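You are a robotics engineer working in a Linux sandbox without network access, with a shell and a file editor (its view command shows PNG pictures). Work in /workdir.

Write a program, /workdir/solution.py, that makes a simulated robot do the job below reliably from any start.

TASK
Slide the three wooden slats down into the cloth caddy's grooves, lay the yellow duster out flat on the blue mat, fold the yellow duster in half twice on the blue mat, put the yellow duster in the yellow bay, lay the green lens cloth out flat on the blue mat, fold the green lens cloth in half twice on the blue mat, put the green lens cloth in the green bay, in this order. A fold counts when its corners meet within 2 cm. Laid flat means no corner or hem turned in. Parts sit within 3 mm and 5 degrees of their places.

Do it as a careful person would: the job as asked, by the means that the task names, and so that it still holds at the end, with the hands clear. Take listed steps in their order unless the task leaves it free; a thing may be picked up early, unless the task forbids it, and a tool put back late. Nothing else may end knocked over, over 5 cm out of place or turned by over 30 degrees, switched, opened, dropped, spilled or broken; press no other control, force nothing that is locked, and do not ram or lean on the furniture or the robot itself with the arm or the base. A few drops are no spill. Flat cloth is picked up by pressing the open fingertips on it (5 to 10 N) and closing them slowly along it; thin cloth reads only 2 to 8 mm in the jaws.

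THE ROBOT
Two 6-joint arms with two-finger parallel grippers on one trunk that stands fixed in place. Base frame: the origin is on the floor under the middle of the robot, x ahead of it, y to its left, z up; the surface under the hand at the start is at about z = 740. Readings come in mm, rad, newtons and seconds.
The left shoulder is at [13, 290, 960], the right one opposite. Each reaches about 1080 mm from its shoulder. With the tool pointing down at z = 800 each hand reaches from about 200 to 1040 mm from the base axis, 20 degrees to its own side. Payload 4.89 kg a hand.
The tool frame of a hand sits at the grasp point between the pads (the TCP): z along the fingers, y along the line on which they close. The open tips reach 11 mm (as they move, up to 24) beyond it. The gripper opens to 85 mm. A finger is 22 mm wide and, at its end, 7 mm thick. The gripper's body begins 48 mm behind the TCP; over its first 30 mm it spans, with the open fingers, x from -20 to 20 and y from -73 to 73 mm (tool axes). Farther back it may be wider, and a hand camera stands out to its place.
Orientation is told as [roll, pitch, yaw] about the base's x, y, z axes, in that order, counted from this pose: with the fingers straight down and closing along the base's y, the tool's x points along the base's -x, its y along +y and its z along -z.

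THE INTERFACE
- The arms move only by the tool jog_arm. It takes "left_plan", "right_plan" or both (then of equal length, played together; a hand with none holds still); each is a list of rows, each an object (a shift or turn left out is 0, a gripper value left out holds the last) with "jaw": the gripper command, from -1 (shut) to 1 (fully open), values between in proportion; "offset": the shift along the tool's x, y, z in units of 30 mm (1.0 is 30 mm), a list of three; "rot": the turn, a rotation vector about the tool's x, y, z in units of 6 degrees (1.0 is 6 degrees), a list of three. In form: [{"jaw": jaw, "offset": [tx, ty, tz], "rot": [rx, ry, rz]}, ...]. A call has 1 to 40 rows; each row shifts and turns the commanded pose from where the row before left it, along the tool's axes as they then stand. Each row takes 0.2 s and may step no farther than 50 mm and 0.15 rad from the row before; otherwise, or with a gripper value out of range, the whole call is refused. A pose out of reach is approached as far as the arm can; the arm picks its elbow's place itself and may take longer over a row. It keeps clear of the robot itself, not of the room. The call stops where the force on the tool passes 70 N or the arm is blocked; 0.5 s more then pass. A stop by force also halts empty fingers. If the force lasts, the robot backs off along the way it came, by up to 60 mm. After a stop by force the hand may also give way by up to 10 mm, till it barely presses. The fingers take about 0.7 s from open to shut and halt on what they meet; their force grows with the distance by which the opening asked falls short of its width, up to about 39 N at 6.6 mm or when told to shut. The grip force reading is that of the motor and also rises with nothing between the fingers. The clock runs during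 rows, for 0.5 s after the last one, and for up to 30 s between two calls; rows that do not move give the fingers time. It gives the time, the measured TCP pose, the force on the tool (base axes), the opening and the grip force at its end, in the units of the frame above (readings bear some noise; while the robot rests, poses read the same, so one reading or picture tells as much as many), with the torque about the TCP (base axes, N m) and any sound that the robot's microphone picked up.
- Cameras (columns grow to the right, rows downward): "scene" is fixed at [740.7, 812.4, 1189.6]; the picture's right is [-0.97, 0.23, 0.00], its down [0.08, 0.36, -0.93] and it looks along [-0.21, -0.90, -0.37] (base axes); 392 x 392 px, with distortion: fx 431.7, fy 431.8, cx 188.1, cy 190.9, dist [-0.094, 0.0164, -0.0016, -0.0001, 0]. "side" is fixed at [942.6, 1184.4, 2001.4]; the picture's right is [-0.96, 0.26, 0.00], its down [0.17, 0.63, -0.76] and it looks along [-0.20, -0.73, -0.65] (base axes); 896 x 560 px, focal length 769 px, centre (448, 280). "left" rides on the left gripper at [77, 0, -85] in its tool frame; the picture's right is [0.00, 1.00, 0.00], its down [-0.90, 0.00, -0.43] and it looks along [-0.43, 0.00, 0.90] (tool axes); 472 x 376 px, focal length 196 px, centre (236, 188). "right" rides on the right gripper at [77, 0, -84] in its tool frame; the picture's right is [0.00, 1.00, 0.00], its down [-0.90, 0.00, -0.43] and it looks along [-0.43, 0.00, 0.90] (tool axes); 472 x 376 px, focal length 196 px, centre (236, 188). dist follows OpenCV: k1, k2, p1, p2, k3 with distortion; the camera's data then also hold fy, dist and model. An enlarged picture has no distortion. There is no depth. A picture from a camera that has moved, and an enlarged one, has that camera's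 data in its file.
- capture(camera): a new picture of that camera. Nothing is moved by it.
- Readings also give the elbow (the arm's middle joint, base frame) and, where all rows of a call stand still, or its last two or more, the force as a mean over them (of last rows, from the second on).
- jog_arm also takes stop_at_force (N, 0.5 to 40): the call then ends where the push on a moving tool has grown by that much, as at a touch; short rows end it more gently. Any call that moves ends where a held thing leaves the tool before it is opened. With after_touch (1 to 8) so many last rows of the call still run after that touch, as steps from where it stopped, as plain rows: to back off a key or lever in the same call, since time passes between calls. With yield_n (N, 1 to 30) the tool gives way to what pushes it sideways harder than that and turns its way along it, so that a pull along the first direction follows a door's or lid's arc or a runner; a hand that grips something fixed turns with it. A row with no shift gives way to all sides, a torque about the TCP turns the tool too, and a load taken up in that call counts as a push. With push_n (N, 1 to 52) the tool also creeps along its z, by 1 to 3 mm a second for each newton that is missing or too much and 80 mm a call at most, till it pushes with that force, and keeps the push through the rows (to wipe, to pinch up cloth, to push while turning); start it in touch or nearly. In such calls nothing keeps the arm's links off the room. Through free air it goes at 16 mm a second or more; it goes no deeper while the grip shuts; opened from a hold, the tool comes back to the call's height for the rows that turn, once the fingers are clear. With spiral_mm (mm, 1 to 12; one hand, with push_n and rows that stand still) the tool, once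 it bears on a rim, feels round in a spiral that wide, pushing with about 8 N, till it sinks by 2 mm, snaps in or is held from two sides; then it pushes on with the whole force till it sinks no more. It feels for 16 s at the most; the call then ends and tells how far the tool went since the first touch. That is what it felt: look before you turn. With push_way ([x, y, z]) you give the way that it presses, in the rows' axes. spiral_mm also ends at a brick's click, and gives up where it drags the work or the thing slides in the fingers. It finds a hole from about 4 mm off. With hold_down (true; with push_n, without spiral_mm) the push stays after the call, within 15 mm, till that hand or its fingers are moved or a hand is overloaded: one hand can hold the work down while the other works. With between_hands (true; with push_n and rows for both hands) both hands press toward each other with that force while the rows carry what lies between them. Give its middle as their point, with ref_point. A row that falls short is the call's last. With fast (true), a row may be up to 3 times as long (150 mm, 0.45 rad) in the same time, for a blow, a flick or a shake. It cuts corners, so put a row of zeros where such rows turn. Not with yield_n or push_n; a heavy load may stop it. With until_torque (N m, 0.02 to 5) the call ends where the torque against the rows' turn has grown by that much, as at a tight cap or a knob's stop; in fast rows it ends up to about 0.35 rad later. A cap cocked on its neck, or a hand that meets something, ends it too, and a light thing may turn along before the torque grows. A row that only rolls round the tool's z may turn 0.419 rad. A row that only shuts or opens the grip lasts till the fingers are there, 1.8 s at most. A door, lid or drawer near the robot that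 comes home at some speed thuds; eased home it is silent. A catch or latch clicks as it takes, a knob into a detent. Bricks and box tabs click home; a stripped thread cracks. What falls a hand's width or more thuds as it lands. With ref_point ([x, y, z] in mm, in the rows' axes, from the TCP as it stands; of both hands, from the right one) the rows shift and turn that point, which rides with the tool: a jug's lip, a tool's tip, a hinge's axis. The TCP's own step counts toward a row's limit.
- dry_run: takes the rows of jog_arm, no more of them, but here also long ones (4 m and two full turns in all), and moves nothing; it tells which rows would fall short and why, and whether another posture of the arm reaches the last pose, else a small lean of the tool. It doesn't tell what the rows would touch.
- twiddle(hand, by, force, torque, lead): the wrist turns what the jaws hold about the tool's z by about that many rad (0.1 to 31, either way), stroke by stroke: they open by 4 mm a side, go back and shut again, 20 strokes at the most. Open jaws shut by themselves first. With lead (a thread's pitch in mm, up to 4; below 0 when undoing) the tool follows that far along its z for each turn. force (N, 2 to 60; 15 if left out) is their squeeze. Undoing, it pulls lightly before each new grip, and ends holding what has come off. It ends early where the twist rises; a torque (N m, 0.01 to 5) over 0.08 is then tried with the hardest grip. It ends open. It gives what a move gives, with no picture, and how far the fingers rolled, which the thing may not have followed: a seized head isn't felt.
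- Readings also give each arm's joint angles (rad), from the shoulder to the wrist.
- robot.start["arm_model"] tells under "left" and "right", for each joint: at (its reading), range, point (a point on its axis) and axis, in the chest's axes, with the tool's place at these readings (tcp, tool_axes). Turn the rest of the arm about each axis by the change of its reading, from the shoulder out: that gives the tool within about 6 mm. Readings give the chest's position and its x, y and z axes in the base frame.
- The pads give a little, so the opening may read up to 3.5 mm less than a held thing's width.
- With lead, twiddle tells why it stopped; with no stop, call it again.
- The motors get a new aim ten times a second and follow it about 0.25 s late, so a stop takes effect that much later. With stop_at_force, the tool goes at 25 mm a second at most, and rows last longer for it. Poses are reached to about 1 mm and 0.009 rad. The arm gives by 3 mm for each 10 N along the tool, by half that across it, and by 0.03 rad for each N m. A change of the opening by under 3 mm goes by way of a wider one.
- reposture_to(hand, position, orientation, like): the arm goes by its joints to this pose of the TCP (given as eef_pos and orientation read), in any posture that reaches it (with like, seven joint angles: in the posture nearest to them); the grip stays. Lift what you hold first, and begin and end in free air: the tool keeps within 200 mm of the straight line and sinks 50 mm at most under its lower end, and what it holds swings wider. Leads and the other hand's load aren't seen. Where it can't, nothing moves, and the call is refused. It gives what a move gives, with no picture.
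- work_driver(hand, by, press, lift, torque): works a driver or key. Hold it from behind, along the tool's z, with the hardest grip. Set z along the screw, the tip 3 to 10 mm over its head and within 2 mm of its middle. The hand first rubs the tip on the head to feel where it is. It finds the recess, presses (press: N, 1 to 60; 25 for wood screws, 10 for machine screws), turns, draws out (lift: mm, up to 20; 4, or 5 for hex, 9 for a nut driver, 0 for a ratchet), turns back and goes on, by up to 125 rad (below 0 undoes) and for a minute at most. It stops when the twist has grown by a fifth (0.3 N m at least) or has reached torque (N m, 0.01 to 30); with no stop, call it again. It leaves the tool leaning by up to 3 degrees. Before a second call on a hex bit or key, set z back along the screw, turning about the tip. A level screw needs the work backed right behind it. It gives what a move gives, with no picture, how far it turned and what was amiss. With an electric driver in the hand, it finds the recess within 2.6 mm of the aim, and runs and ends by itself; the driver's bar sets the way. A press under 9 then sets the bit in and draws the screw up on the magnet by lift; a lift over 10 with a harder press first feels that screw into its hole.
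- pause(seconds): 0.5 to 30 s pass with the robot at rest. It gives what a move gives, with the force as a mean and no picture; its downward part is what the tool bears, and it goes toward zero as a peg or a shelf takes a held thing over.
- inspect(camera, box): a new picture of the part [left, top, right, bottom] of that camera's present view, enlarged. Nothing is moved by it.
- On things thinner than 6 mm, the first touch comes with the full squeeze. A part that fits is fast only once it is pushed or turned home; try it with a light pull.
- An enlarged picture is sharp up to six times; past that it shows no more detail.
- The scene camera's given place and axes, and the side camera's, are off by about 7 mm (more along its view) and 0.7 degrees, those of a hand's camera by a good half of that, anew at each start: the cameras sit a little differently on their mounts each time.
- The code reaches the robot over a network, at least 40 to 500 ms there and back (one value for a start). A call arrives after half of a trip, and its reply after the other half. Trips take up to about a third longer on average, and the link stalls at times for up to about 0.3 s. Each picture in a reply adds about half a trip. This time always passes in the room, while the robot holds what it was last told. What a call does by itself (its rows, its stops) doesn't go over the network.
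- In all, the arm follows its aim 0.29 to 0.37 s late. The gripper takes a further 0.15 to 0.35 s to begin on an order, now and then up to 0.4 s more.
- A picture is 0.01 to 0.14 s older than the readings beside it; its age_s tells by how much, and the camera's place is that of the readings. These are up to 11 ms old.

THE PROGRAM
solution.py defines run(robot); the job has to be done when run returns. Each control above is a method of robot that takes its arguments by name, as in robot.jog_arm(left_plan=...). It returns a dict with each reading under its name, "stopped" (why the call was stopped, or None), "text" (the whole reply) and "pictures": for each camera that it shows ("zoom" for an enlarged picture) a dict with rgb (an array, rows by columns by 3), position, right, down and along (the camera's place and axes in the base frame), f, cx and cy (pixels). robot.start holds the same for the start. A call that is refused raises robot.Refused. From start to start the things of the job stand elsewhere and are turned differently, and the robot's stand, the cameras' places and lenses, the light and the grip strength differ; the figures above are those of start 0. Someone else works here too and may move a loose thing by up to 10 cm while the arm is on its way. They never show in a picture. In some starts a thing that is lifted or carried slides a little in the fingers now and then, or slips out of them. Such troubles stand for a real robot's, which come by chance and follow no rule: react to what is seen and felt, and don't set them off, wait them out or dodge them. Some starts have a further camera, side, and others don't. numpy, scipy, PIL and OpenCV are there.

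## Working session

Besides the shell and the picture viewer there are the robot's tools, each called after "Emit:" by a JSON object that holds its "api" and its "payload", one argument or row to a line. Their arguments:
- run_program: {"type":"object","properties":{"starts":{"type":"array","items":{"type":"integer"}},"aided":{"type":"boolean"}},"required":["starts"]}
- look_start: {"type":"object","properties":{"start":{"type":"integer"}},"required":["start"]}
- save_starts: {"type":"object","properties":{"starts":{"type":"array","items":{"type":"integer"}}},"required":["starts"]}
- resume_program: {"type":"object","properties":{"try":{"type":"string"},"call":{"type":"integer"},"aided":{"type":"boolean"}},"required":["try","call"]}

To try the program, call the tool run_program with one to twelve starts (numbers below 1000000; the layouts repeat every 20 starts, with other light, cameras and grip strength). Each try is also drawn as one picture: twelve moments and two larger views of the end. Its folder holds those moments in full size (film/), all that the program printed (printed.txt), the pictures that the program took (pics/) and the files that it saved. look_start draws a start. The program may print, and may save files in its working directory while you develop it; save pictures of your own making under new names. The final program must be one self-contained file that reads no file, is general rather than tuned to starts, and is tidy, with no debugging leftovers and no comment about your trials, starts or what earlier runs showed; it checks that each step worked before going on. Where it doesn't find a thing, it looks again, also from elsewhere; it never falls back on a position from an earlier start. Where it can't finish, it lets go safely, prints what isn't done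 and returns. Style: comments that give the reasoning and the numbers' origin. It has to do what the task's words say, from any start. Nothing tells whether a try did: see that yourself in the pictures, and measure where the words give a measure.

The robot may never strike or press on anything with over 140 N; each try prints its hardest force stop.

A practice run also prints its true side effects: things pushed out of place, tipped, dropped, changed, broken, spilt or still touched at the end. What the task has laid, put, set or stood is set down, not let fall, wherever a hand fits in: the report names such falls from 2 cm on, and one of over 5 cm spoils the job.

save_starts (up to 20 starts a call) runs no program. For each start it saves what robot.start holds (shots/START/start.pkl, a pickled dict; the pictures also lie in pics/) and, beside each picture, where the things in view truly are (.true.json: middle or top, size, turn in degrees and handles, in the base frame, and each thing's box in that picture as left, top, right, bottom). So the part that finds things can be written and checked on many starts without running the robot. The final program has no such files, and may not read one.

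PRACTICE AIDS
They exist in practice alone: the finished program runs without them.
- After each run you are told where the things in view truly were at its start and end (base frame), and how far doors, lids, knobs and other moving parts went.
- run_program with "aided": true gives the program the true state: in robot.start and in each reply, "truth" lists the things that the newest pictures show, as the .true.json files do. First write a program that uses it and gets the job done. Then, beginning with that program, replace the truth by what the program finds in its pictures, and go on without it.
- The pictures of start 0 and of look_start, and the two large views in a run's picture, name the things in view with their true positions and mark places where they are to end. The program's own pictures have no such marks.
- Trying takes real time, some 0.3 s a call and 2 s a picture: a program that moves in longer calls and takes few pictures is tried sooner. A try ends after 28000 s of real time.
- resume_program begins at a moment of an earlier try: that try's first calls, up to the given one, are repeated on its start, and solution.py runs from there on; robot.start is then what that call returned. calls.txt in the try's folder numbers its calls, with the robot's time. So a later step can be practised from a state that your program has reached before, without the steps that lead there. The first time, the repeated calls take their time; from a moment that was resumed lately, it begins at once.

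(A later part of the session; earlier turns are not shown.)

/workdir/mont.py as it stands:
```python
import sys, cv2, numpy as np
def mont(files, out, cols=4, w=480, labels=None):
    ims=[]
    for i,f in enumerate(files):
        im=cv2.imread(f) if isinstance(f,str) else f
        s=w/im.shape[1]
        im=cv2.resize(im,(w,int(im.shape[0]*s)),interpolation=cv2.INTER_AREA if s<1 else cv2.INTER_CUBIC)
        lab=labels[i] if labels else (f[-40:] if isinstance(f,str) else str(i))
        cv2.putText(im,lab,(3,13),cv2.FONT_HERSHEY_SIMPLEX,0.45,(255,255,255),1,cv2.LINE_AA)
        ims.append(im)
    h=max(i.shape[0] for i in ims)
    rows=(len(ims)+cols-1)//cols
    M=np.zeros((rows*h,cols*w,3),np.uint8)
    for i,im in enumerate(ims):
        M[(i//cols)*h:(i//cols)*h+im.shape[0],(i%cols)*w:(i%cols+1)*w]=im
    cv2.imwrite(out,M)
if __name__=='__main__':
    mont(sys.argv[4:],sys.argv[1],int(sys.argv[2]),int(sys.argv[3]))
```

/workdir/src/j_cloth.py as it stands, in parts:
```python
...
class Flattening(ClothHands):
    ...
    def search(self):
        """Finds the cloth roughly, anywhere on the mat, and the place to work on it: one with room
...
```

Emit:
{"api": "run_program", "payload": {
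  "starts": [20,21,22,23,26,29,30,33,36,37,38,39],
  "aided": true
}}

```text
start 20: the program ran to its end; ended at 720 s after 392 calls; force stops 0; side effects: none; picture: runs/036_start20/film.png
truly, at the start (base frame, mm): cloth caddy middle [635.0, -200.0, 760.0], turned -90.0 degrees; caddy slat middle [497.0, 8.0, 763.0], turned -134.0 degrees; caddy slat middle [701.0, 105.0, 763.0], turned 88.0 degrees; caddy slat middle [633.0, 29.0, 763.0], turned 88.0 degrees; yellow duster middle [554.0, 263.0, 754.0]; blue mat top [670.0, 100.0, 740.0], turned 90.0 degrees; yellow bay top [541.0, -200.0, 744.0], turned 0.0 degrees; green lens cloth middle [592.0, -436.0, 756.0]; green bay top [729.0, -200.0, 744.0], turned 0.0 degrees
truly, at the end (base frame, mm): cloth caddy middle [635.0, -198.0, 760.0], turned -90.0 degrees; caddy slat middle [635.0, -197.0, 767.0], turned 90.0 degrees; caddy slat middle [823.0, -198.0, 767.0], turned 90.0 degrees; caddy slat middle [447.0, -199.0, 767.0], turned 90.0 degrees; yellow duster middle [599.0, 124.0, 742.0]; blue mat top [670.0, 100.0, 740.0], turned 90.0 degrees; yellow bay top [541.0, -198.0, 744.0], turned 0.0 degrees; green lens cloth middle [592.0, -436.0, 756.0]; green bay top [729.0, -197.0, 744.0], turned 0.0 degrees
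EXC TimeoutError('time cap')

start 21: the program ran to its end; ended at 720 s after 386 calls; force stops 0; side effects: yellow wiper is still touched; picture: runs/036_start21/film.png
truly, at the start (base frame, mm): cloth caddy middle [675.0, -200.0, 760.0], turned -91.0 degrees; caddy slat middle [531.0, 81.0, 763.0], turned -120.0 degrees; caddy slat middle [659.0, 37.0, 763.0], turned -116.0 degrees; caddy slat middle [820.0, 39.0, 763.0], turned -131.0 degrees; yellow duster middle [605.0, 215.0, 756.0]; blue mat top [720.0, 50.0, 740.0], turned 90.0 degrees; yellow bay top [581.0, -199.0, 744.0], turned -1.0 degrees; green lens cloth middle [642.0, -487.0, 756.0]; green bay top [769.0, -201.0, 744.0], turned -1.0 degrees
truly, at the end (base frame, mm): cloth caddy middle [673.0, -200.0, 760.0], turned -91.0 degrees; caddy slat middle [860.0, -202.0, 767.0], turned 89.0 degrees; caddy slat middle [673.0, -201.0, 767.0], turned 89.0 degrees; caddy slat middle [484.0, -199.0, 767.0], turned 89.0 degrees; yellow duster middle [652.0, 128.0, 743.0]; blue mat top [720.0, 50.0, 740.0], turned 90.0 degrees; yellow bay top [579.0, -199.0, 744.0], turned -1.0 degrees; green lens cloth middle [642.0, -487.0, 756.0]; green bay top [767.0, -201.0, 744.0], turned -1.0 degrees
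EXC TimeoutError('time cap')

start 22: the program ran to its end; ended at 721 s after 388 calls; force stops 0; side effects: yellow wiper is still touched; picture: runs/036_start22/film.png
truly, at the start (base frame, mm): cloth caddy middle [540.0, -180.0, 760.0], turned -89.0 degrees; caddy slat middle [426.0, 74.0, 763.0], turned -88.0 degrees; caddy slat middle [481.0, 122.0, 763.0], turned 89.0 degrees; caddy slat middle [565.0, 75.0, 763.0], turned 111.0 degrees; yellow duster middle [454.0, 265.0, 756.0]; blue mat top [570.0, 100.0, 740.0], turned 90.0 degrees; yellow bay top [446.0, -182.0, 744.0], turned 1.0 degrees; green lens cloth middle [492.0, -437.0, 756.0]; green bay top [634.0, -179.0, 744.0], turned 1.0 degrees
truly, at the end (base frame, mm): cloth caddy middle [543.0, -176.0, 760.0], turned -90.0 degrees; caddy slat middle [544.0, -176.0, 767.0], turned 90.0 degrees; caddy slat middle [355.0, -178.0, 767.0], turned -90.0 degrees; caddy slat middle [732.0, -175.0, 767.0], turned 90.0 degrees; yellow duster middle [549.0, 152.0, 743.0]; blue mat top [570.0, 100.0, 740.0], turned 90.0 degrees; yellow bay top [449.0, -177.0, 744.0], turned 0.0 degrees; green lens cloth middle [492.0, -437.0, 756.0]; green bay top [637.0, -176.0, 744.0], turned 0.0 degrees; red t-shirt middle [656.0, 581.0, 774.0]; orange t-shirt middle [873.0, 592.0, 771.0]
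EXC TimeoutError('time cap')

start 23: the program ran to its end; ended at 723 s after 399 calls; force stops 0; side effects: none; picture: runs/036_start23/film.png
truly, at the start (base frame, mm): cloth caddy middle [460.0, -224.0, 760.0], turned -89.0 degrees; caddy slat middle [342.0, 32.0, 763.0], turned 82.0 degrees; caddy slat middle [452.0, 9.0, 763.0], turned -101.0 degrees; caddy slat middle [613.0, -10.0, 763.0], turned -82.0 degrees; yellow duster middle [404.0, 213.0, 754.0]; blue mat top [520.0, 50.0, 740.0], turned 90.0 degrees; yellow bay top [366.0, -225.0, 744.0], turned 1.0 degrees; green lens cloth middle [442.0, -487.0, 756.0]; green bay top [554.0, -222.0, 744.0], turned 1.0 degrees
truly, at the end (base frame, mm): cloth caddy middle [458.0, -220.0, 760.0], turned -89.0 degrees; caddy slat middle [458.0, -221.0, 767.0], turned -89.0 degrees; caddy slat middle [646.0, -218.0, 767.0], turned 91.0 degrees; caddy slat middle [270.0, -224.0, 767.0], turned -89.0 degrees; yellow duster middle [561.0, 110.0, 743.0]; blue mat top [520.0, 50.0, 740.0], turned 90.0 degrees; yellow bay top [364.0, -222.0, 744.0], turned 1.0 degrees; green lens cloth middle [442.0, -487.0, 756.0]; green bay top [552.0, -219.0, 744.0], turned 1.0 degrees
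EXC TimeoutError('time cap')

start 26: the program ran to its end; ended at 721 s after 349 calls; force stops 0; side effects: yellow wiper is still touched; picture: runs/036_start26/film.png
truly, at the start (base frame, mm): cloth caddy middle [435.0, -200.0, 760.0], turned -90.0 degrees; caddy slat middle [283.0, -9.0, 763.0], turned -131.0 degrees; caddy slat middle [584.0, 99.0, 763.0], turned 97.0 degrees; caddy slat middle [431.0, 5.0, 763.0], turned 73.0 degrees; yellow duster middle [354.0, 263.0, 754.0]; blue mat top [470.0, 100.0, 740.0], turned 90.0 degrees; yellow bay top [341.0, -200.0, 744.0], turned 0.0 degrees; green lens cloth middle [392.0, -437.0, 756.0]; green bay top [529.0, -200.0, 744.0], turned 0.0 degrees
truly, at the end (base frame, mm): cloth caddy middle [436.0, -199.0, 760.0], turned -90.0 degrees; caddy slat middle [624.0, -200.0, 767.0], turned 90.0 degrees; caddy slat middle [248.0, -199.0, 767.0], turned 90.0 degrees; caddy slat middle [436.0, -199.0, 767.0], turned -90.0 degrees; yellow duster middle [519.0, 110.0, 743.0]; blue mat top [470.0, 100.0, 740.0], turned 90.0 degrees; yellow bay top [342.0, -199.0, 744.0], turned 0.0 degrees; green lens cloth middle [392.0, -437.0, 756.0]; green bay top [530.0, -199.0, 744.0], turned 0.0 degrees; red t-shirt middle [556.0, 581.0, 774.0]
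EXC TimeoutError('time cap')

start 29: the program ran to its end; ended at 721 s after 375 calls; force stops 0; side effects: yellow wiper is still touched; picture: runs/036_start29/film.png
truly, at the start (base frame, mm): cloth caddy middle [528.0, -195.0, 760.0], turned -90.0 degrees; caddy slat middle [347.0, 124.0, 763.0], turned -84.0 degrees; caddy slat middle [638.0, 69.0, 763.0], turned -69.0 degrees; caddy slat middle [440.0, 93.0, 763.0], turned -120.0 degrees; yellow duster middle [454.0, 263.0, 754.0]; blue mat top [570.0, 100.0, 740.0], turned 90.0 degrees; yellow bay top [434.0, -195.0, 744.0], turned 0.0 degrees; green lens cloth middle [492.0, -437.0, 756.0]; green bay top [622.0, -196.0, 744.0], turned 0.0 degrees
truly, at the end (base frame, mm): cloth caddy middle [528.0, -190.0, 760.0], turned -90.0 degrees; caddy slat middle [340.0, -189.0, 767.0], turned 90.0 degrees; caddy slat middle [528.0, -190.0, 767.0], turned -90.0 degrees; caddy slat middle [716.0, -192.0, 767.0], turned 89.0 degrees; yellow duster middle [590.0, 165.0, 742.0]; blue mat top [570.0, 100.0, 740.0], turned 90.0 degrees; yellow bay top [434.0, -189.0, 744.0], turned 0.0 degrees; green lens cloth middle [492.0, -437.0, 756.0]; green bay top [622.0, -191.0, 744.0], turned 0.0 degrees; red t-shirt middle [656.0, 582.0, 774.0]
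EXC TimeoutError('time cap')

start 30: the program ran to its end; ended at 722 s after 397 calls; force stops 0; side effects: none; picture: runs/036_start30/film.png
truly, at the start (base frame, mm): cloth caddy middle [498.0, -216.0, 760.0], turned -89.0 degrees; caddy slat middle [599.0, -83.0, 763.0], turned -1.0 degrees; caddy slat middle [323.0, 125.0, 763.0], turned -115.0 degrees; caddy slat middle [503.0, 83.0, 763.0], turned 148.0 degrees; yellow duster middle [409.0, 218.0, 759.0]; blue mat top [520.0, 50.0, 740.0], turned 90.0 degrees; yellow bay top [404.0, -217.0, 744.0], turned 1.0 degrees; green lens cloth middle [442.0, -487.0, 756.0]; green bay top [592.0, -215.0, 744.0], turned 1.0 degrees
truly, at the end (base frame, mm): cloth caddy middle [499.0, -211.0, 760.0], turned -90.0 degrees; caddy slat middle [499.0, -211.0, 767.0], turned -89.0 degrees; caddy slat middle [311.0, -212.0, 767.0], turned 91.0 degrees; caddy slat middle [687.0, -210.0, 767.0], turned 90.0 degrees; yellow duster middle [596.0, 129.0, 743.0]; blue mat top [520.0, 50.0, 740.0], turned 90.0 degrees; yellow bay top [405.0, -212.0, 744.0], turned 0.0 degrees; green lens cloth middle [442.0, -487.0, 756.0]; green bay top [593.0, -210.0, 744.0], turned 0.0 degrees; red t-shirt middle [606.0, 531.0, 774.0]
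EXC TimeoutError('time cap')

start 33: the program ran to its end; ended at 725 s after 349 calls; force stops 0; side effects: none; picture: runs/036_start33/film.png
truly, at the start (base frame, mm): cloth caddy middle [635.0, -200.0, 760.0], turned -90.0 degrees; caddy slat middle [465.0, 28.0, 763.0], turned -93.0 degrees; caddy slat middle [629.0, 1.0, 763.0], turned -83.0 degrees; caddy slat middle [535.0, 79.0, 763.0], turned -100.0 degrees; yellow duster middle [555.0, 265.0, 755.0]; blue mat top [670.0, 100.0, 740.0], turned 90.0 degrees; yellow bay top [541.0, -200.0, 744.0], turned 0.0 degrees; green lens cloth middle [592.0, -437.0, 756.0]; green bay top [729.0, -200.0, 744.0], turned 0.0 degrees
truly, at the end (base frame, mm): cloth caddy middle [636.0, -197.0, 760.0], turned -90.0 degrees; caddy slat middle [637.0, -197.0, 767.0], turned 90.0 degrees; caddy slat middle [449.0, -197.0, 767.0], turned -90.0 degrees; caddy slat middle [825.0, -196.0, 767.0], turned 90.0 degrees; yellow duster middle [577.0, 107.0, 742.0]; blue mat top [670.0, 100.0, 740.0], turned 90.0 degrees; yellow bay top [542.0, -197.0, 744.0], turned 0.0 degrees; green lens cloth middle [592.0, -437.0, 756.0]; green bay top [730.0, -196.0, 744.0], turned 0.0 degrees
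EXC TimeoutError('time cap')

start 36: the program ran to its end; ended at 722 s after 376 calls; force stops 0; side effects: yellow wiper is still touched; picture: runs/036_start36/film.png
truly, at the start (base frame, mm): cloth caddy middle [648.0, -171.0, 760.0], turned -90.0 degrees; caddy slat middle [546.0, 68.0, 763.0], turned -102.0 degrees; caddy slat middle [785.0, -13.0, 763.0], turned 172.0 degrees; caddy slat middle [697.0, 108.0, 763.0], turned 52.0 degrees; yellow duster middle [554.0, 263.0, 754.0]; blue mat top [670.0, 100.0, 740.0], turned 90.0 degrees; yellow bay top [554.0, -172.0, 744.0], turned 0.0 degrees; green lens cloth middle [592.0, -437.0, 756.0]; green bay top [742.0, -171.0, 744.0], turned 0.0 degrees
truly, at the end (base frame, mm): cloth caddy middle [646.0, -168.0, 760.0], turned -89.0 degrees; caddy slat middle [834.0, -166.0, 767.0], turned 91.0 degrees; caddy slat middle [457.0, -171.0, 767.0], turned 91.0 degrees; caddy slat middle [645.0, -169.0, 767.0], turned -89.0 degrees; yellow duster middle [603.0, 178.0, 743.0]; blue mat top [670.0, 100.0, 740.0], turned 90.0 degrees; yellow bay top [552.0, -169.0, 744.0], turned 1.0 degrees; green lens cloth middle [592.0, -437.0, 756.0]; green bay top [740.0, -167.0, 744.0], turned 1.0 degrees; red t-shirt middle [756.0, 581.0, 774.0]
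EXC TimeoutError('time cap')

start 37: the program ran to its end; ended at 722 s after 330 calls; force stops 0; side effects: none; picture: runs/036_start37/film.png
truly, at the start (base frame, mm): cloth caddy middle [452.0, -163.0, 760.0], turned -89.0 degrees; caddy slat middle [341.0, 86.0, 763.0], turned -90.0 degrees; caddy slat middle [421.0, 128.0, 763.0], turned 117.0 degrees; caddy slat middle [571.0, 24.0, 763.0], turned -26.0 degrees; yellow duster middle [355.0, 267.0, 759.0]; blue mat top [470.0, 100.0, 740.0], turned 90.0 degrees; yellow bay top [358.0, -166.0, 744.0], turned 1.0 degrees; green lens cloth middle [392.0, -437.0, 756.0]; green bay top [546.0, -161.0, 744.0], turned 1.0 degrees
truly, at the end (base frame, mm): cloth caddy middle [451.0, -161.0, 760.0], turned -89.0 degrees; caddy slat middle [451.0, -161.0, 767.0], turned 91.0 degrees; caddy slat middle [263.0, -165.0, 767.0], turned 91.0 degrees; caddy slat middle [639.0, -157.0, 767.0], turned -89.0 degrees; yellow duster middle [548.0, 165.0, 743.0]; blue mat top [470.0, 100.0, 740.0], turned 90.0 degrees; yellow bay top [357.0, -162.0, 744.0], turned 1.0 degrees; green lens cloth middle [392.0, -437.0, 756.0]; green bay top [545.0, -159.0, 744.0], turned 1.0 degrees
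EXC TimeoutError('time cap')

start 38: the program ran to its end; ended at 720 s after 396 calls; force stops 0; side effects: yellow wiper is still touched; picture: runs/036_start38/film.png
truly, at the start (base frame, mm): cloth caddy middle [565.0, -237.0, 760.0], turned -88.0 degrees; caddy slat middle [463.0, -9.0, 763.0], turned -53.0 degrees; caddy slat middle [578.0, 35.0, 763.0], turned -81.0 degrees; caddy slat middle [702.0, -34.0, 763.0], turned -48.0 degrees; yellow duster middle [504.0, 213.0, 754.0]; blue mat top [620.0, 50.0, 740.0], turned 90.0 degrees; yellow bay top [471.0, -240.0, 744.0], turned 2.0 degrees; green lens cloth middle [542.0, -486.0, 756.0]; green bay top [659.0, -234.0, 744.0], turned 2.0 degrees
truly, at the end (base frame, mm): cloth caddy middle [564.0, -236.0, 760.0], turned -88.0 degrees; caddy slat middle [564.0, -236.0, 767.0], turned -88.0 degrees; caddy slat middle [376.0, -242.0, 767.0], turned -88.0 degrees; caddy slat middle [752.0, -229.0, 767.0], turned -88.0 degrees; yellow duster middle [570.0, 89.0, 743.0]; blue mat top [620.0, 50.0, 740.0], turned 90.0 degrees; yellow bay top [470.0, -239.0, 744.0], turned 2.0 degrees; green lens cloth middle [542.0, -486.0, 756.0]; green bay top [658.0, -232.0, 744.0], turned 2.0 degrees; red t-shirt middle [706.0, 532.0, 774.0]
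EXC TimeoutError('time cap')

start 39: the program ran to its end; ended at 725 s after 418 calls; force stops 0; side effects: none; picture: runs/036_start39/film.png
truly, at the start (base frame, mm): cloth caddy middle [435.0, -250.0, 760.0], turned -90.0 degrees; caddy slat middle [303.0, 49.0, 763.0], turned 48.0 degrees; caddy slat middle [403.0, -38.0, 763.0], turned -82.0 degrees; caddy slat middle [496.0, -25.0, 763.0], turned -73.0 degrees; yellow duster middle [356.0, 213.0, 755.0]; blue mat top [470.0, 50.0, 740.0], turned 90.0 degrees; yellow bay top [341.0, -250.0, 744.0], turned 0.0 degrees; green lens cloth middle [392.0, -487.0, 756.0]; green bay top [529.0, -250.0, 744.0], turned 0.0 degrees
truly, at the end (base frame, mm): cloth caddy middle [436.0, -246.0, 760.0], turned -90.0 degrees; caddy slat middle [436.0, -247.0, 767.0], turned -90.0 degrees; caddy slat middle [248.0, -246.0, 767.0], turned -90.0 degrees; caddy slat middle [624.0, -247.0, 767.0], turned -90.0 degrees; yellow duster middle [560.0, 86.0, 743.0]; blue mat top [470.0, 50.0, 740.0], turned 90.0 degrees; yellow bay top [342.0, -246.0, 744.0], turned 0.0 degrees; green lens cloth middle [392.0, -487.0, 756.0]; green bay top [530.0, -246.0, 744.0], turned 0.0 degrees
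EXC TimeoutError('time cap')
```

```bash
cd /workdir; cat > t23.py <<'E'
import sys,glob,re,cv2,numpy as np
from mont import mont
R=[]
for d in sorted(glob.glob('runs/%s*'%sys.argv[1])):
    L=[l.strip() for l in open(d+'/log.txt') if l.startswith('#')]
    for i,l in enumerate(L):
        if 'RESULT' in l:
            tag=l.split()[2]; nx=[]
            for x in L[i+1:]:
                if 'RESULT' in x or 'OPEN OUT' in x: nx+=['OPEN']*('OPEN' in x); break
                if 'folded 1' in x: nx.append(str(np.array(re.search(r'\[(.*?)\]',x).group(1).split(),float).round().astype(int)))
            R.append((tag[3:],d,tag,l.split(tag)[1],' '.join(nx)))
R.sort()
if len(sys.argv)==2:
    for r in R: print(r[1][-2:],r[2],r[3],r[4])
else:
    ims=[];labs=[]
    for r in R:
        if r[0][1:] in sys.argv[2:]:
            a,b=[cv2.imread(glob.glob(r[1]+'/o*_'+r[2]+n+'.png')[0]) for n in('half','up')]
            h,w=a.shape[:2]
            ims.append(np.vstack([a[int(.2*h):int(.85*h)],b[int(.15*h):int(.8*h)]])); labs.append(r[1][-2:]+r[2]+r[3].split(']')[1])
    mont(ims,'v/m.png',4,490,labs)
E
python3 t23.py 036
```

```text
21 T06V0  (38, 4, 14, 0.3, '') 39 [6.2 6. ] (4.0, 3.8) (4.0, 3.8) [138 251 136 240] [138 282 138 266]
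22 T05V0  (38, 4, 14, 0.3, '') 0 [4.  4.8] (1.6, 2.9) (1.6, 2.9) [142 283 135 267] [140 291 134 269] [142 290 133 279]
23 T04V0  (38, 4, 14, 0.3, '') -19.5 [6.9 5. ] (4.1, 3.1) (4.0, 3.1) [158 277 141 271] [156 276 142 273] [154 275 143 280]
26 T01V0  (38, 4, 14, 0.3, '') 39 [4. 4.] (5.1, 3.6) (4.7, 3.6) [139 261 134 273] [136 276 136 274]
29 T07V0  (38, 4, 14, 0.3, '') -39 [5.7 4.4] (3.3, 3.6) (3.3, 3.4) [138 271 136 270]
30 T06V0  (38, 4, 14, 0.3, '') 39 [6.1 4. ] (3.5, 3.5) (3.5, 3.5) [136 240 134 234] [136 282 133 268]
33 T03V0  (38, 4, 14, 0.3, '') 19.5 [4.7 2.9] (4.0, 3.2) (4.0, 3.2) [136 271 136 261] [136 281 136 268]
36 T00V0  (38, 4, 14, 0.3, '') 0 [5.1 4.5] (4.5, 4.0) (4.5, 3.6) [136 271 136 276]
36 T09V0  (38, 4, 14, 0.3, '') -19.5 [2.6 3.9] (2.8, 3.3) (2.8, 3.3) 
39 T06V0  (38, 4, 14, 0.3, '') 39 [4.8 6.4] (6.2, 3.1) (6.2, 3.1) [136 237 140 233] [135 278 138 270] [137 276 137 279]
22 T06V1  (43, 8, 14, 0.3, '') 39 [ 8.  10.5] (4.0, 3.7) (4.0, 3.7) [141 272 136 259]
23 T05V1  (43, 8, 14, 0.3, '') 0 [8.9 9.4] (4.4, 3.8) (2.2, 3.7) [157 278 143 273] [157 278 143 273] [157 277 143 280]
26 T02V1  (43, 8, 14, 0.3, '') -39 [8.4 9.4] (2.3, 4.1) (2.3, 2.2) [134 275 139 269]
29 T08V1  (43, 8, 14, 0.3, '') 19.5 [9.  9.9] (4.7, 3.3) (4.7, 3.3) [137 243 136 230] [140 281 134 266]
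30 T07V1  (43, 8, 14, 0.3, '') -39 [11.1  6.5] (7.9, 3.3) (7.4, 3.3) [135 278 133 266] [134 282 134 270]
33 T04V1  (43, 8, 14, 0.3, '') -19.5 [8.9 6.2] (3.0, 6.5) (2.3, 4.1) [134 276 140 262] [135 282 138 267]
36 T01V1  (43, 8, 14, 0.3, '') 39 [10.   8.5] (2.3, 3.0) (2.3, 3.0) [137 245 137 250] [136 277 136 271]
39 T07V1  (43, 8, 14, 0.3, '') -39 [9.6 6.7] (9.0, 7.1) (8.7, 6.3) [136 282 137 274]
20 T00V2  (43, 4, 12, 0.001, '') 0 [3.5 5.6] (4.4, 3.7) (4.4, 3.7) [137 270 137 273]
26 T03V2  (43, 4, 12, 0.001, '') 19.5 [4.9 6.7] (2.8, 4.0) (2.5, 3.6) [120 255 138 262] [134 282 134 272] [133 281 135 277]
29 T00V2  (43, 4, 12, 0.001, '') 0 [4.5 4.3] (2.7, 3.2) (2.7, 3.2) [137 274 134 269] [136 276 136 273]
30 T08V2  (43, 4, 12, 0.001, '') 19.5 [5.4 4.7] (3.7, 3.2) (3.7, 3.2) [137 254 135 239] [136 282 134 263] [136 280 136 277]
33 T05V2  (43, 4, 12, 0.001, '') 0 [5.9 5.5] (5.5, 3.0) (4.3, 3.0) [141 254 133 278]
36 T02V2  (43, 4, 12, 0.001, '') -39 [7.2 6.1] (4.8, 4.1) (4.6, 4.1) [136 273 136 273]
38 T00V2  (43, 4, 12, 0.001, '') 0 [5.  4.5] (8.4, 3.0) (8.4, 3.0) [132 286 152 266] [135 288 152 268] [129 285 149 277]
39 T08V2  (43, 4, 12, 0.001, '') 19.5 [4.9 5.6] (6.2, 3.0) (4.6, 3.0) [138 254 136 244] [138 284 135 266]
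20 T01V3  (43, 5, 14, 0.3, 'lead') 39 [5.8 6.8] (4.4, 3.8) (4.4, 3.8) [138 256 139 252] [137 275 137 270]
21 T00V3  (43, 5, 14, 0.3, 'lead') 0 [8.5 6.5] (4.6, 4.1) (4.3, 4.1) [138 275 135 276]
26 T04V3  (43, 5, 14, 0.3, 'lead') -19.5 [6.2 6.9] (8.6, 0.1) (8.7, 0.1) [140 284 134 256] [143 291 133 259] [134 284 134 276]
29 T01V3  (43, 5, 14, 0.3, 'lead') 39 [6.9 7.1] (4.6, 3.4) (4.6, 3.4) [138 275 143 249] [139 278 136 263] [138 274 136 278]
30 T00V3  (43, 5, 14, 0.3, 'lead') 0 [6.1 6.6] (4.3, 3.3) (4.3, 3.3) [135 269 135 274]
30 T09V3  (43, 5, 14, 0.3, 'lead') -19.5 [7.2 6.1] (6.8, 1.5) (3.5, 1.5) [134 278 137 273]
36 T03V3  (43, 5, 14, 0.3, 'lead') 19.5 [7.1 5. ] (3.7, 3.2) (3.7, 3.2) [138 229 136 228] [136 278 136 270]
38 T01V3  (43, 5, 14, 0.3, 'lead') 39 [6.3 7.8] (2.2, 3.4) (2.2, 2.2) [132 271 156 257] [133 282 155 263] [131 284 151 277]
39 T00V3  (43, 5, 14, 0.3, 'lead') 0 [7. 6.] (5.2, 3.3) (5.2, 3.2) [137 272 137 273]
39 T09V3  (43, 5, 14, 0.3, 'lead') -19.5 [8.8 8. ] (3.7, 3.1) (3.7, 2.9) [134 275 139 271]
20 T02V4  (43, 4, 14, 0.3, '') -39 [3.5 5.1] (3.5, 4.9) (2.5, 4.9) [138 273 136 267]
21 T01V4  (43, 4, 14, 0.3, '') 39 [5.5 6.1] (4.5, 4.7) (4.5, 2.4) [137 251 135 251] [138 280 135 272]
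22 T00V4  (43, 4, 14, 0.3, '') 0 [6.3 4.5] (2.2, 4.7) (2.2, 4.7) [135 277 137 272]
26 T05V4  (43, 4, 14, 0.3, '') 0 [6.2 5.1] (7.9, 4.5) (6.9, 2.1) [136 276 133 266]
29 T02V4  (43, 4, 14, 0.3, '') -39 [5.3 3.3] (5.9, 3.3) (4.9, 3.3) [137 269 137 269]
30 T01V4  (43, 4, 14, 0.3, '') 39 [4.4 5. ] (2.2, 3.1) (2.2, 3.1) [137 246 136 259] [135 277 135 273]
36 T04V4  (43, 4, 14, 0.3, '') -19.5 [5.9 4.6] (8.0, 2.5) (6.2, 2.5) [135 264 135 263] [136 277 136 271]
38 T02V4  (43, 4, 14, 0.3, '') -39 [4.6 5.2] (2.4, 2.4) (2.4, 2.4) [139 283 154 265] [140 284 152 270] [142 279 150 279]
39 T01V4  (43, 4, 14, 0.3, '') 39 [3.7 4.2] (6.1, 3.4) (2.8, 3.4) [150 276 135 247] [149 280 135 256] [136 277 136 278]
39 T10V4  (43, 4, 14, 0.3, '') 0 [6.1 5.6] (2.7, 2.3) (2.7, 2.3) [135 266 142 275]
20 T03V5  (38, 8, 14, 0.3, '') 19.5 [9. 9.] (3.8, 3.0) (3.8, 3.0) [139 252 137 241] [137 279 137 268]
21 T02V5  (38, 8, 14, 0.3, '') -39 [8.8 7.6] (5.9, 4.2) (4.3, 3.9) [138 276 136 274]
22 T01V5  (38, 8, 14, 0.3, '') 39 [8.3 8.3] (1.9, 3.1) (1.9, 2.9) [138 284 135 251] [145 295 135 256] [138 288 132 279]
23 T00V5  (38, 8, 14, 0.3, '') 0 [8.4 8.5] (2.0, 3.8) (2.0, 3.8) [169 254 128 272] [152 283 132 275] [153 281 131 279]
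29 T03V5  (38, 8, 14, 0.3, '') 19.5 [8.8 9.8] (2.2, 3.2) (2.2, 3.2) [138 242 136 248] [136 279 136 273]
30 T02V5  (38, 8, 14, 0.3, '') -39 [9.2 8.8] (4.4, 3.4) (4.4, 3.4) [136 274 136 271]
36 T05V5  (38, 8, 14, 0.3, '') 0 [8.  7.7] (2.6, 3.1) (2.3, 3.1) [135 273 135 274]
38 T03V5  (38, 8, 14, 0.3, '') 19.5 [10.  10.1] (2.1, 3.0) (2.1, 3.0) [146 274 151 270] [146 278 152 271] [147 276 150 279]
39 T02V5  (38, 8, 14, 0.3, '') -39 [9.1 8.9] (4.9, 3.4) (3.5, 3.4) [137 278 137 272]
20 T04V6  (43, 5, 14, 0.3, 'sym') -19.5 [6.3 5.6] (9.7, 2.8) (8.2, 2.8) [137 256 138 266]
21 T03V6  (43, 5, 14, 0.3, 'sym') 19.5 [6.1 6.7] (4.2, 4.5) (4.2, 4.5) [138 259 135 263] [138 280 135 275]
22 T02V6  (43, 5, 14, 0.3, 'sym') -39 [6.1 5.8] (3.7, 4.1) (3.7, 4.1) [132 270 140 263] [135 285 134 268]
23 T01V6  (43, 5, 14, 0.3, 'sym') 39 [5.9 5.9] (2.5, 2.4) (2.5, 2.4) [154 268 144 262] [157 283 137 266] [156 284 139 279]
29 T04V6  (43, 5, 14, 0.3, 'sym') -19.5 [6.  5.9] (10.5, 9.7) (10.1, 9.7) [137 264 137 260] [136 279 136 272]
30 T03V6  (43, 5, 14, 0.3, 'sym') 19.5 [6.  6.4] (3.2, 3.0) (3.2, 3.0) [138 252 132 259] [136 279 134 272]
33 T00V6  (43, 5, 14, 0.3, 'sym') 0 [5.9 5.7] (4.0, 2.4) (4.0, 2.4) [136 272 136 275]
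36 T06V6  (43, 5, 14, 0.3, 'sym') 39 [6.1 6.1] (3.3, 3.0) (3.3, 3.0) [134 274 143 254] [138 280 136 261] [135 278 135 278]
38 T04V6  (43, 5, 14, 0.3, 'sym') -19.5 [6.2 6.5] (2.7, 2.7) (2.7, 2.7) [148 277 160 266] [145 282 160 269] [135 287 168 278] OPEN
39 T03V6  (43, 5, 14, 0.3, 'sym') 19.5 [6.2 6.1] (4.6, 3.7) (4.6, 3.1) [142 254 134 261] [136 280 137 275]
21 T04V7  (43, 2.5, 14, 0.15, '') -19.5 [3.7 3.5] (4.4, 4.0) (4.0, 4.0) [137 275 134 275]
22 T03V7  (43, 2.5, 14, 0.15, '') 19.5 [2.5 4.7] (3.2, 4.0) (3.2, 4.0) [141 274 134 252] [142 284 135 255] [137 288 134 279]
23 T02V7  (43, 2.5, 14, 0.15, '') -39 [4.  5.4] (2.3, 2.3) (2.3, 2.3) [162 287 138 270] [160 289 139 271] [156 286 141 279]
29 T05V7  (43, 2.5, 14, 0.15, '') 0 [3.7 5.5] (3.9, 3.1) (3.9, 3.1) [138 273 135 273]
30 T04V7  (43, 2.5, 14, 0.15, '') -19.5 [3.4 4.1] (4.9, 3.3) (4.4, 3.3) [134 278 135 272]
33 T01V7  (43, 2.5, 14, 0.15, '') 39 [2.9 2.2] (5.9, 3.1) (5.9, 3.1) [145 271 134 251] [137 276 135 264] [134 272 137 279]
36 T07V7  (43, 2.5, 14, 0.15, '') -39 [4.2 5.1] (4.1, 8.8) (4.1, 8.3) [136 273 136 274]
38 T05V7  (43, 2.5, 14, 0.15, '') 0 [2.3 2.7] (4.4, 3.5) (3.8, 3.5) [132 272 135 274]
39 T04V7  (43, 2.5, 14, 0.15, '') -19.5 [4.8 3.6] (7.8, 3.3) (4.6, 3.3) [130 282 139 277] [134 290 138 276] [134 287 137 277]
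21 T05V8  (43, 7, 13, 0.001, 'skim') 0 [ 0.9 11.7] (11.1, 3.6) (11.1, 3.1) [137 277 135 271]
22 T04V8  (43, 7, 13, 0.001, 'skim') -19.5 [-0.2  9.1] (8.9, 3.9) (8.9, 2.4) [138 290 134 272] [137 293 134 271] [138 291 132 277]
23 T03V8  (43, 7, 13, 0.001, 'skim') 19.5 [ 0.7 10.3] (2.9, 3.0) (2.9, 3.0) [158 277 141 259] [157 276 143 266] [156 277 142 280]
26 T00V8  (43, 7, 13, 0.001, 'skim') 0 [ 0.5 11.1] (3.7, 1.7) (3.7, 1.1) [136 270 133 270]
29 T06V8  (43, 7, 13, 0.001, 'skim') 39 [ 0.9 10.1] (5.9, 3.9) (5.9, 3.5) [136 245 137 248] [137 278 137 274]
30 T05V8  (43, 7, 13, 0.001, 'skim') 0 [ 0.9 12.7] (8.6, 3.0) (8.6, 2.4) [136 277 134 272]
33 T02V8  (43, 7, 13, 0.001, 'skim') -39 [0.6 8.6] (2.5, 4.4) (2.5, 2.6) [136 274 136 266] [136 276 136 270]
36 T08V8  (43, 7, 13, 0.001, 'skim') 19.5 [0.8 7.5] (9.8, 2.8) (9.6, 2.7) [142 250 133 232] [143 282 132 259] [135 278 135 278]
39 T05V8  (43, 7, 13, 0.001, 'skim') 0 [-0.8 12.6] (2.5, 3.1) (2.5, 2.9) [136 272 139 269]
```

```bash
cd /workdir; python3 t23.py 036 0 3
```

```text
(no output)
```

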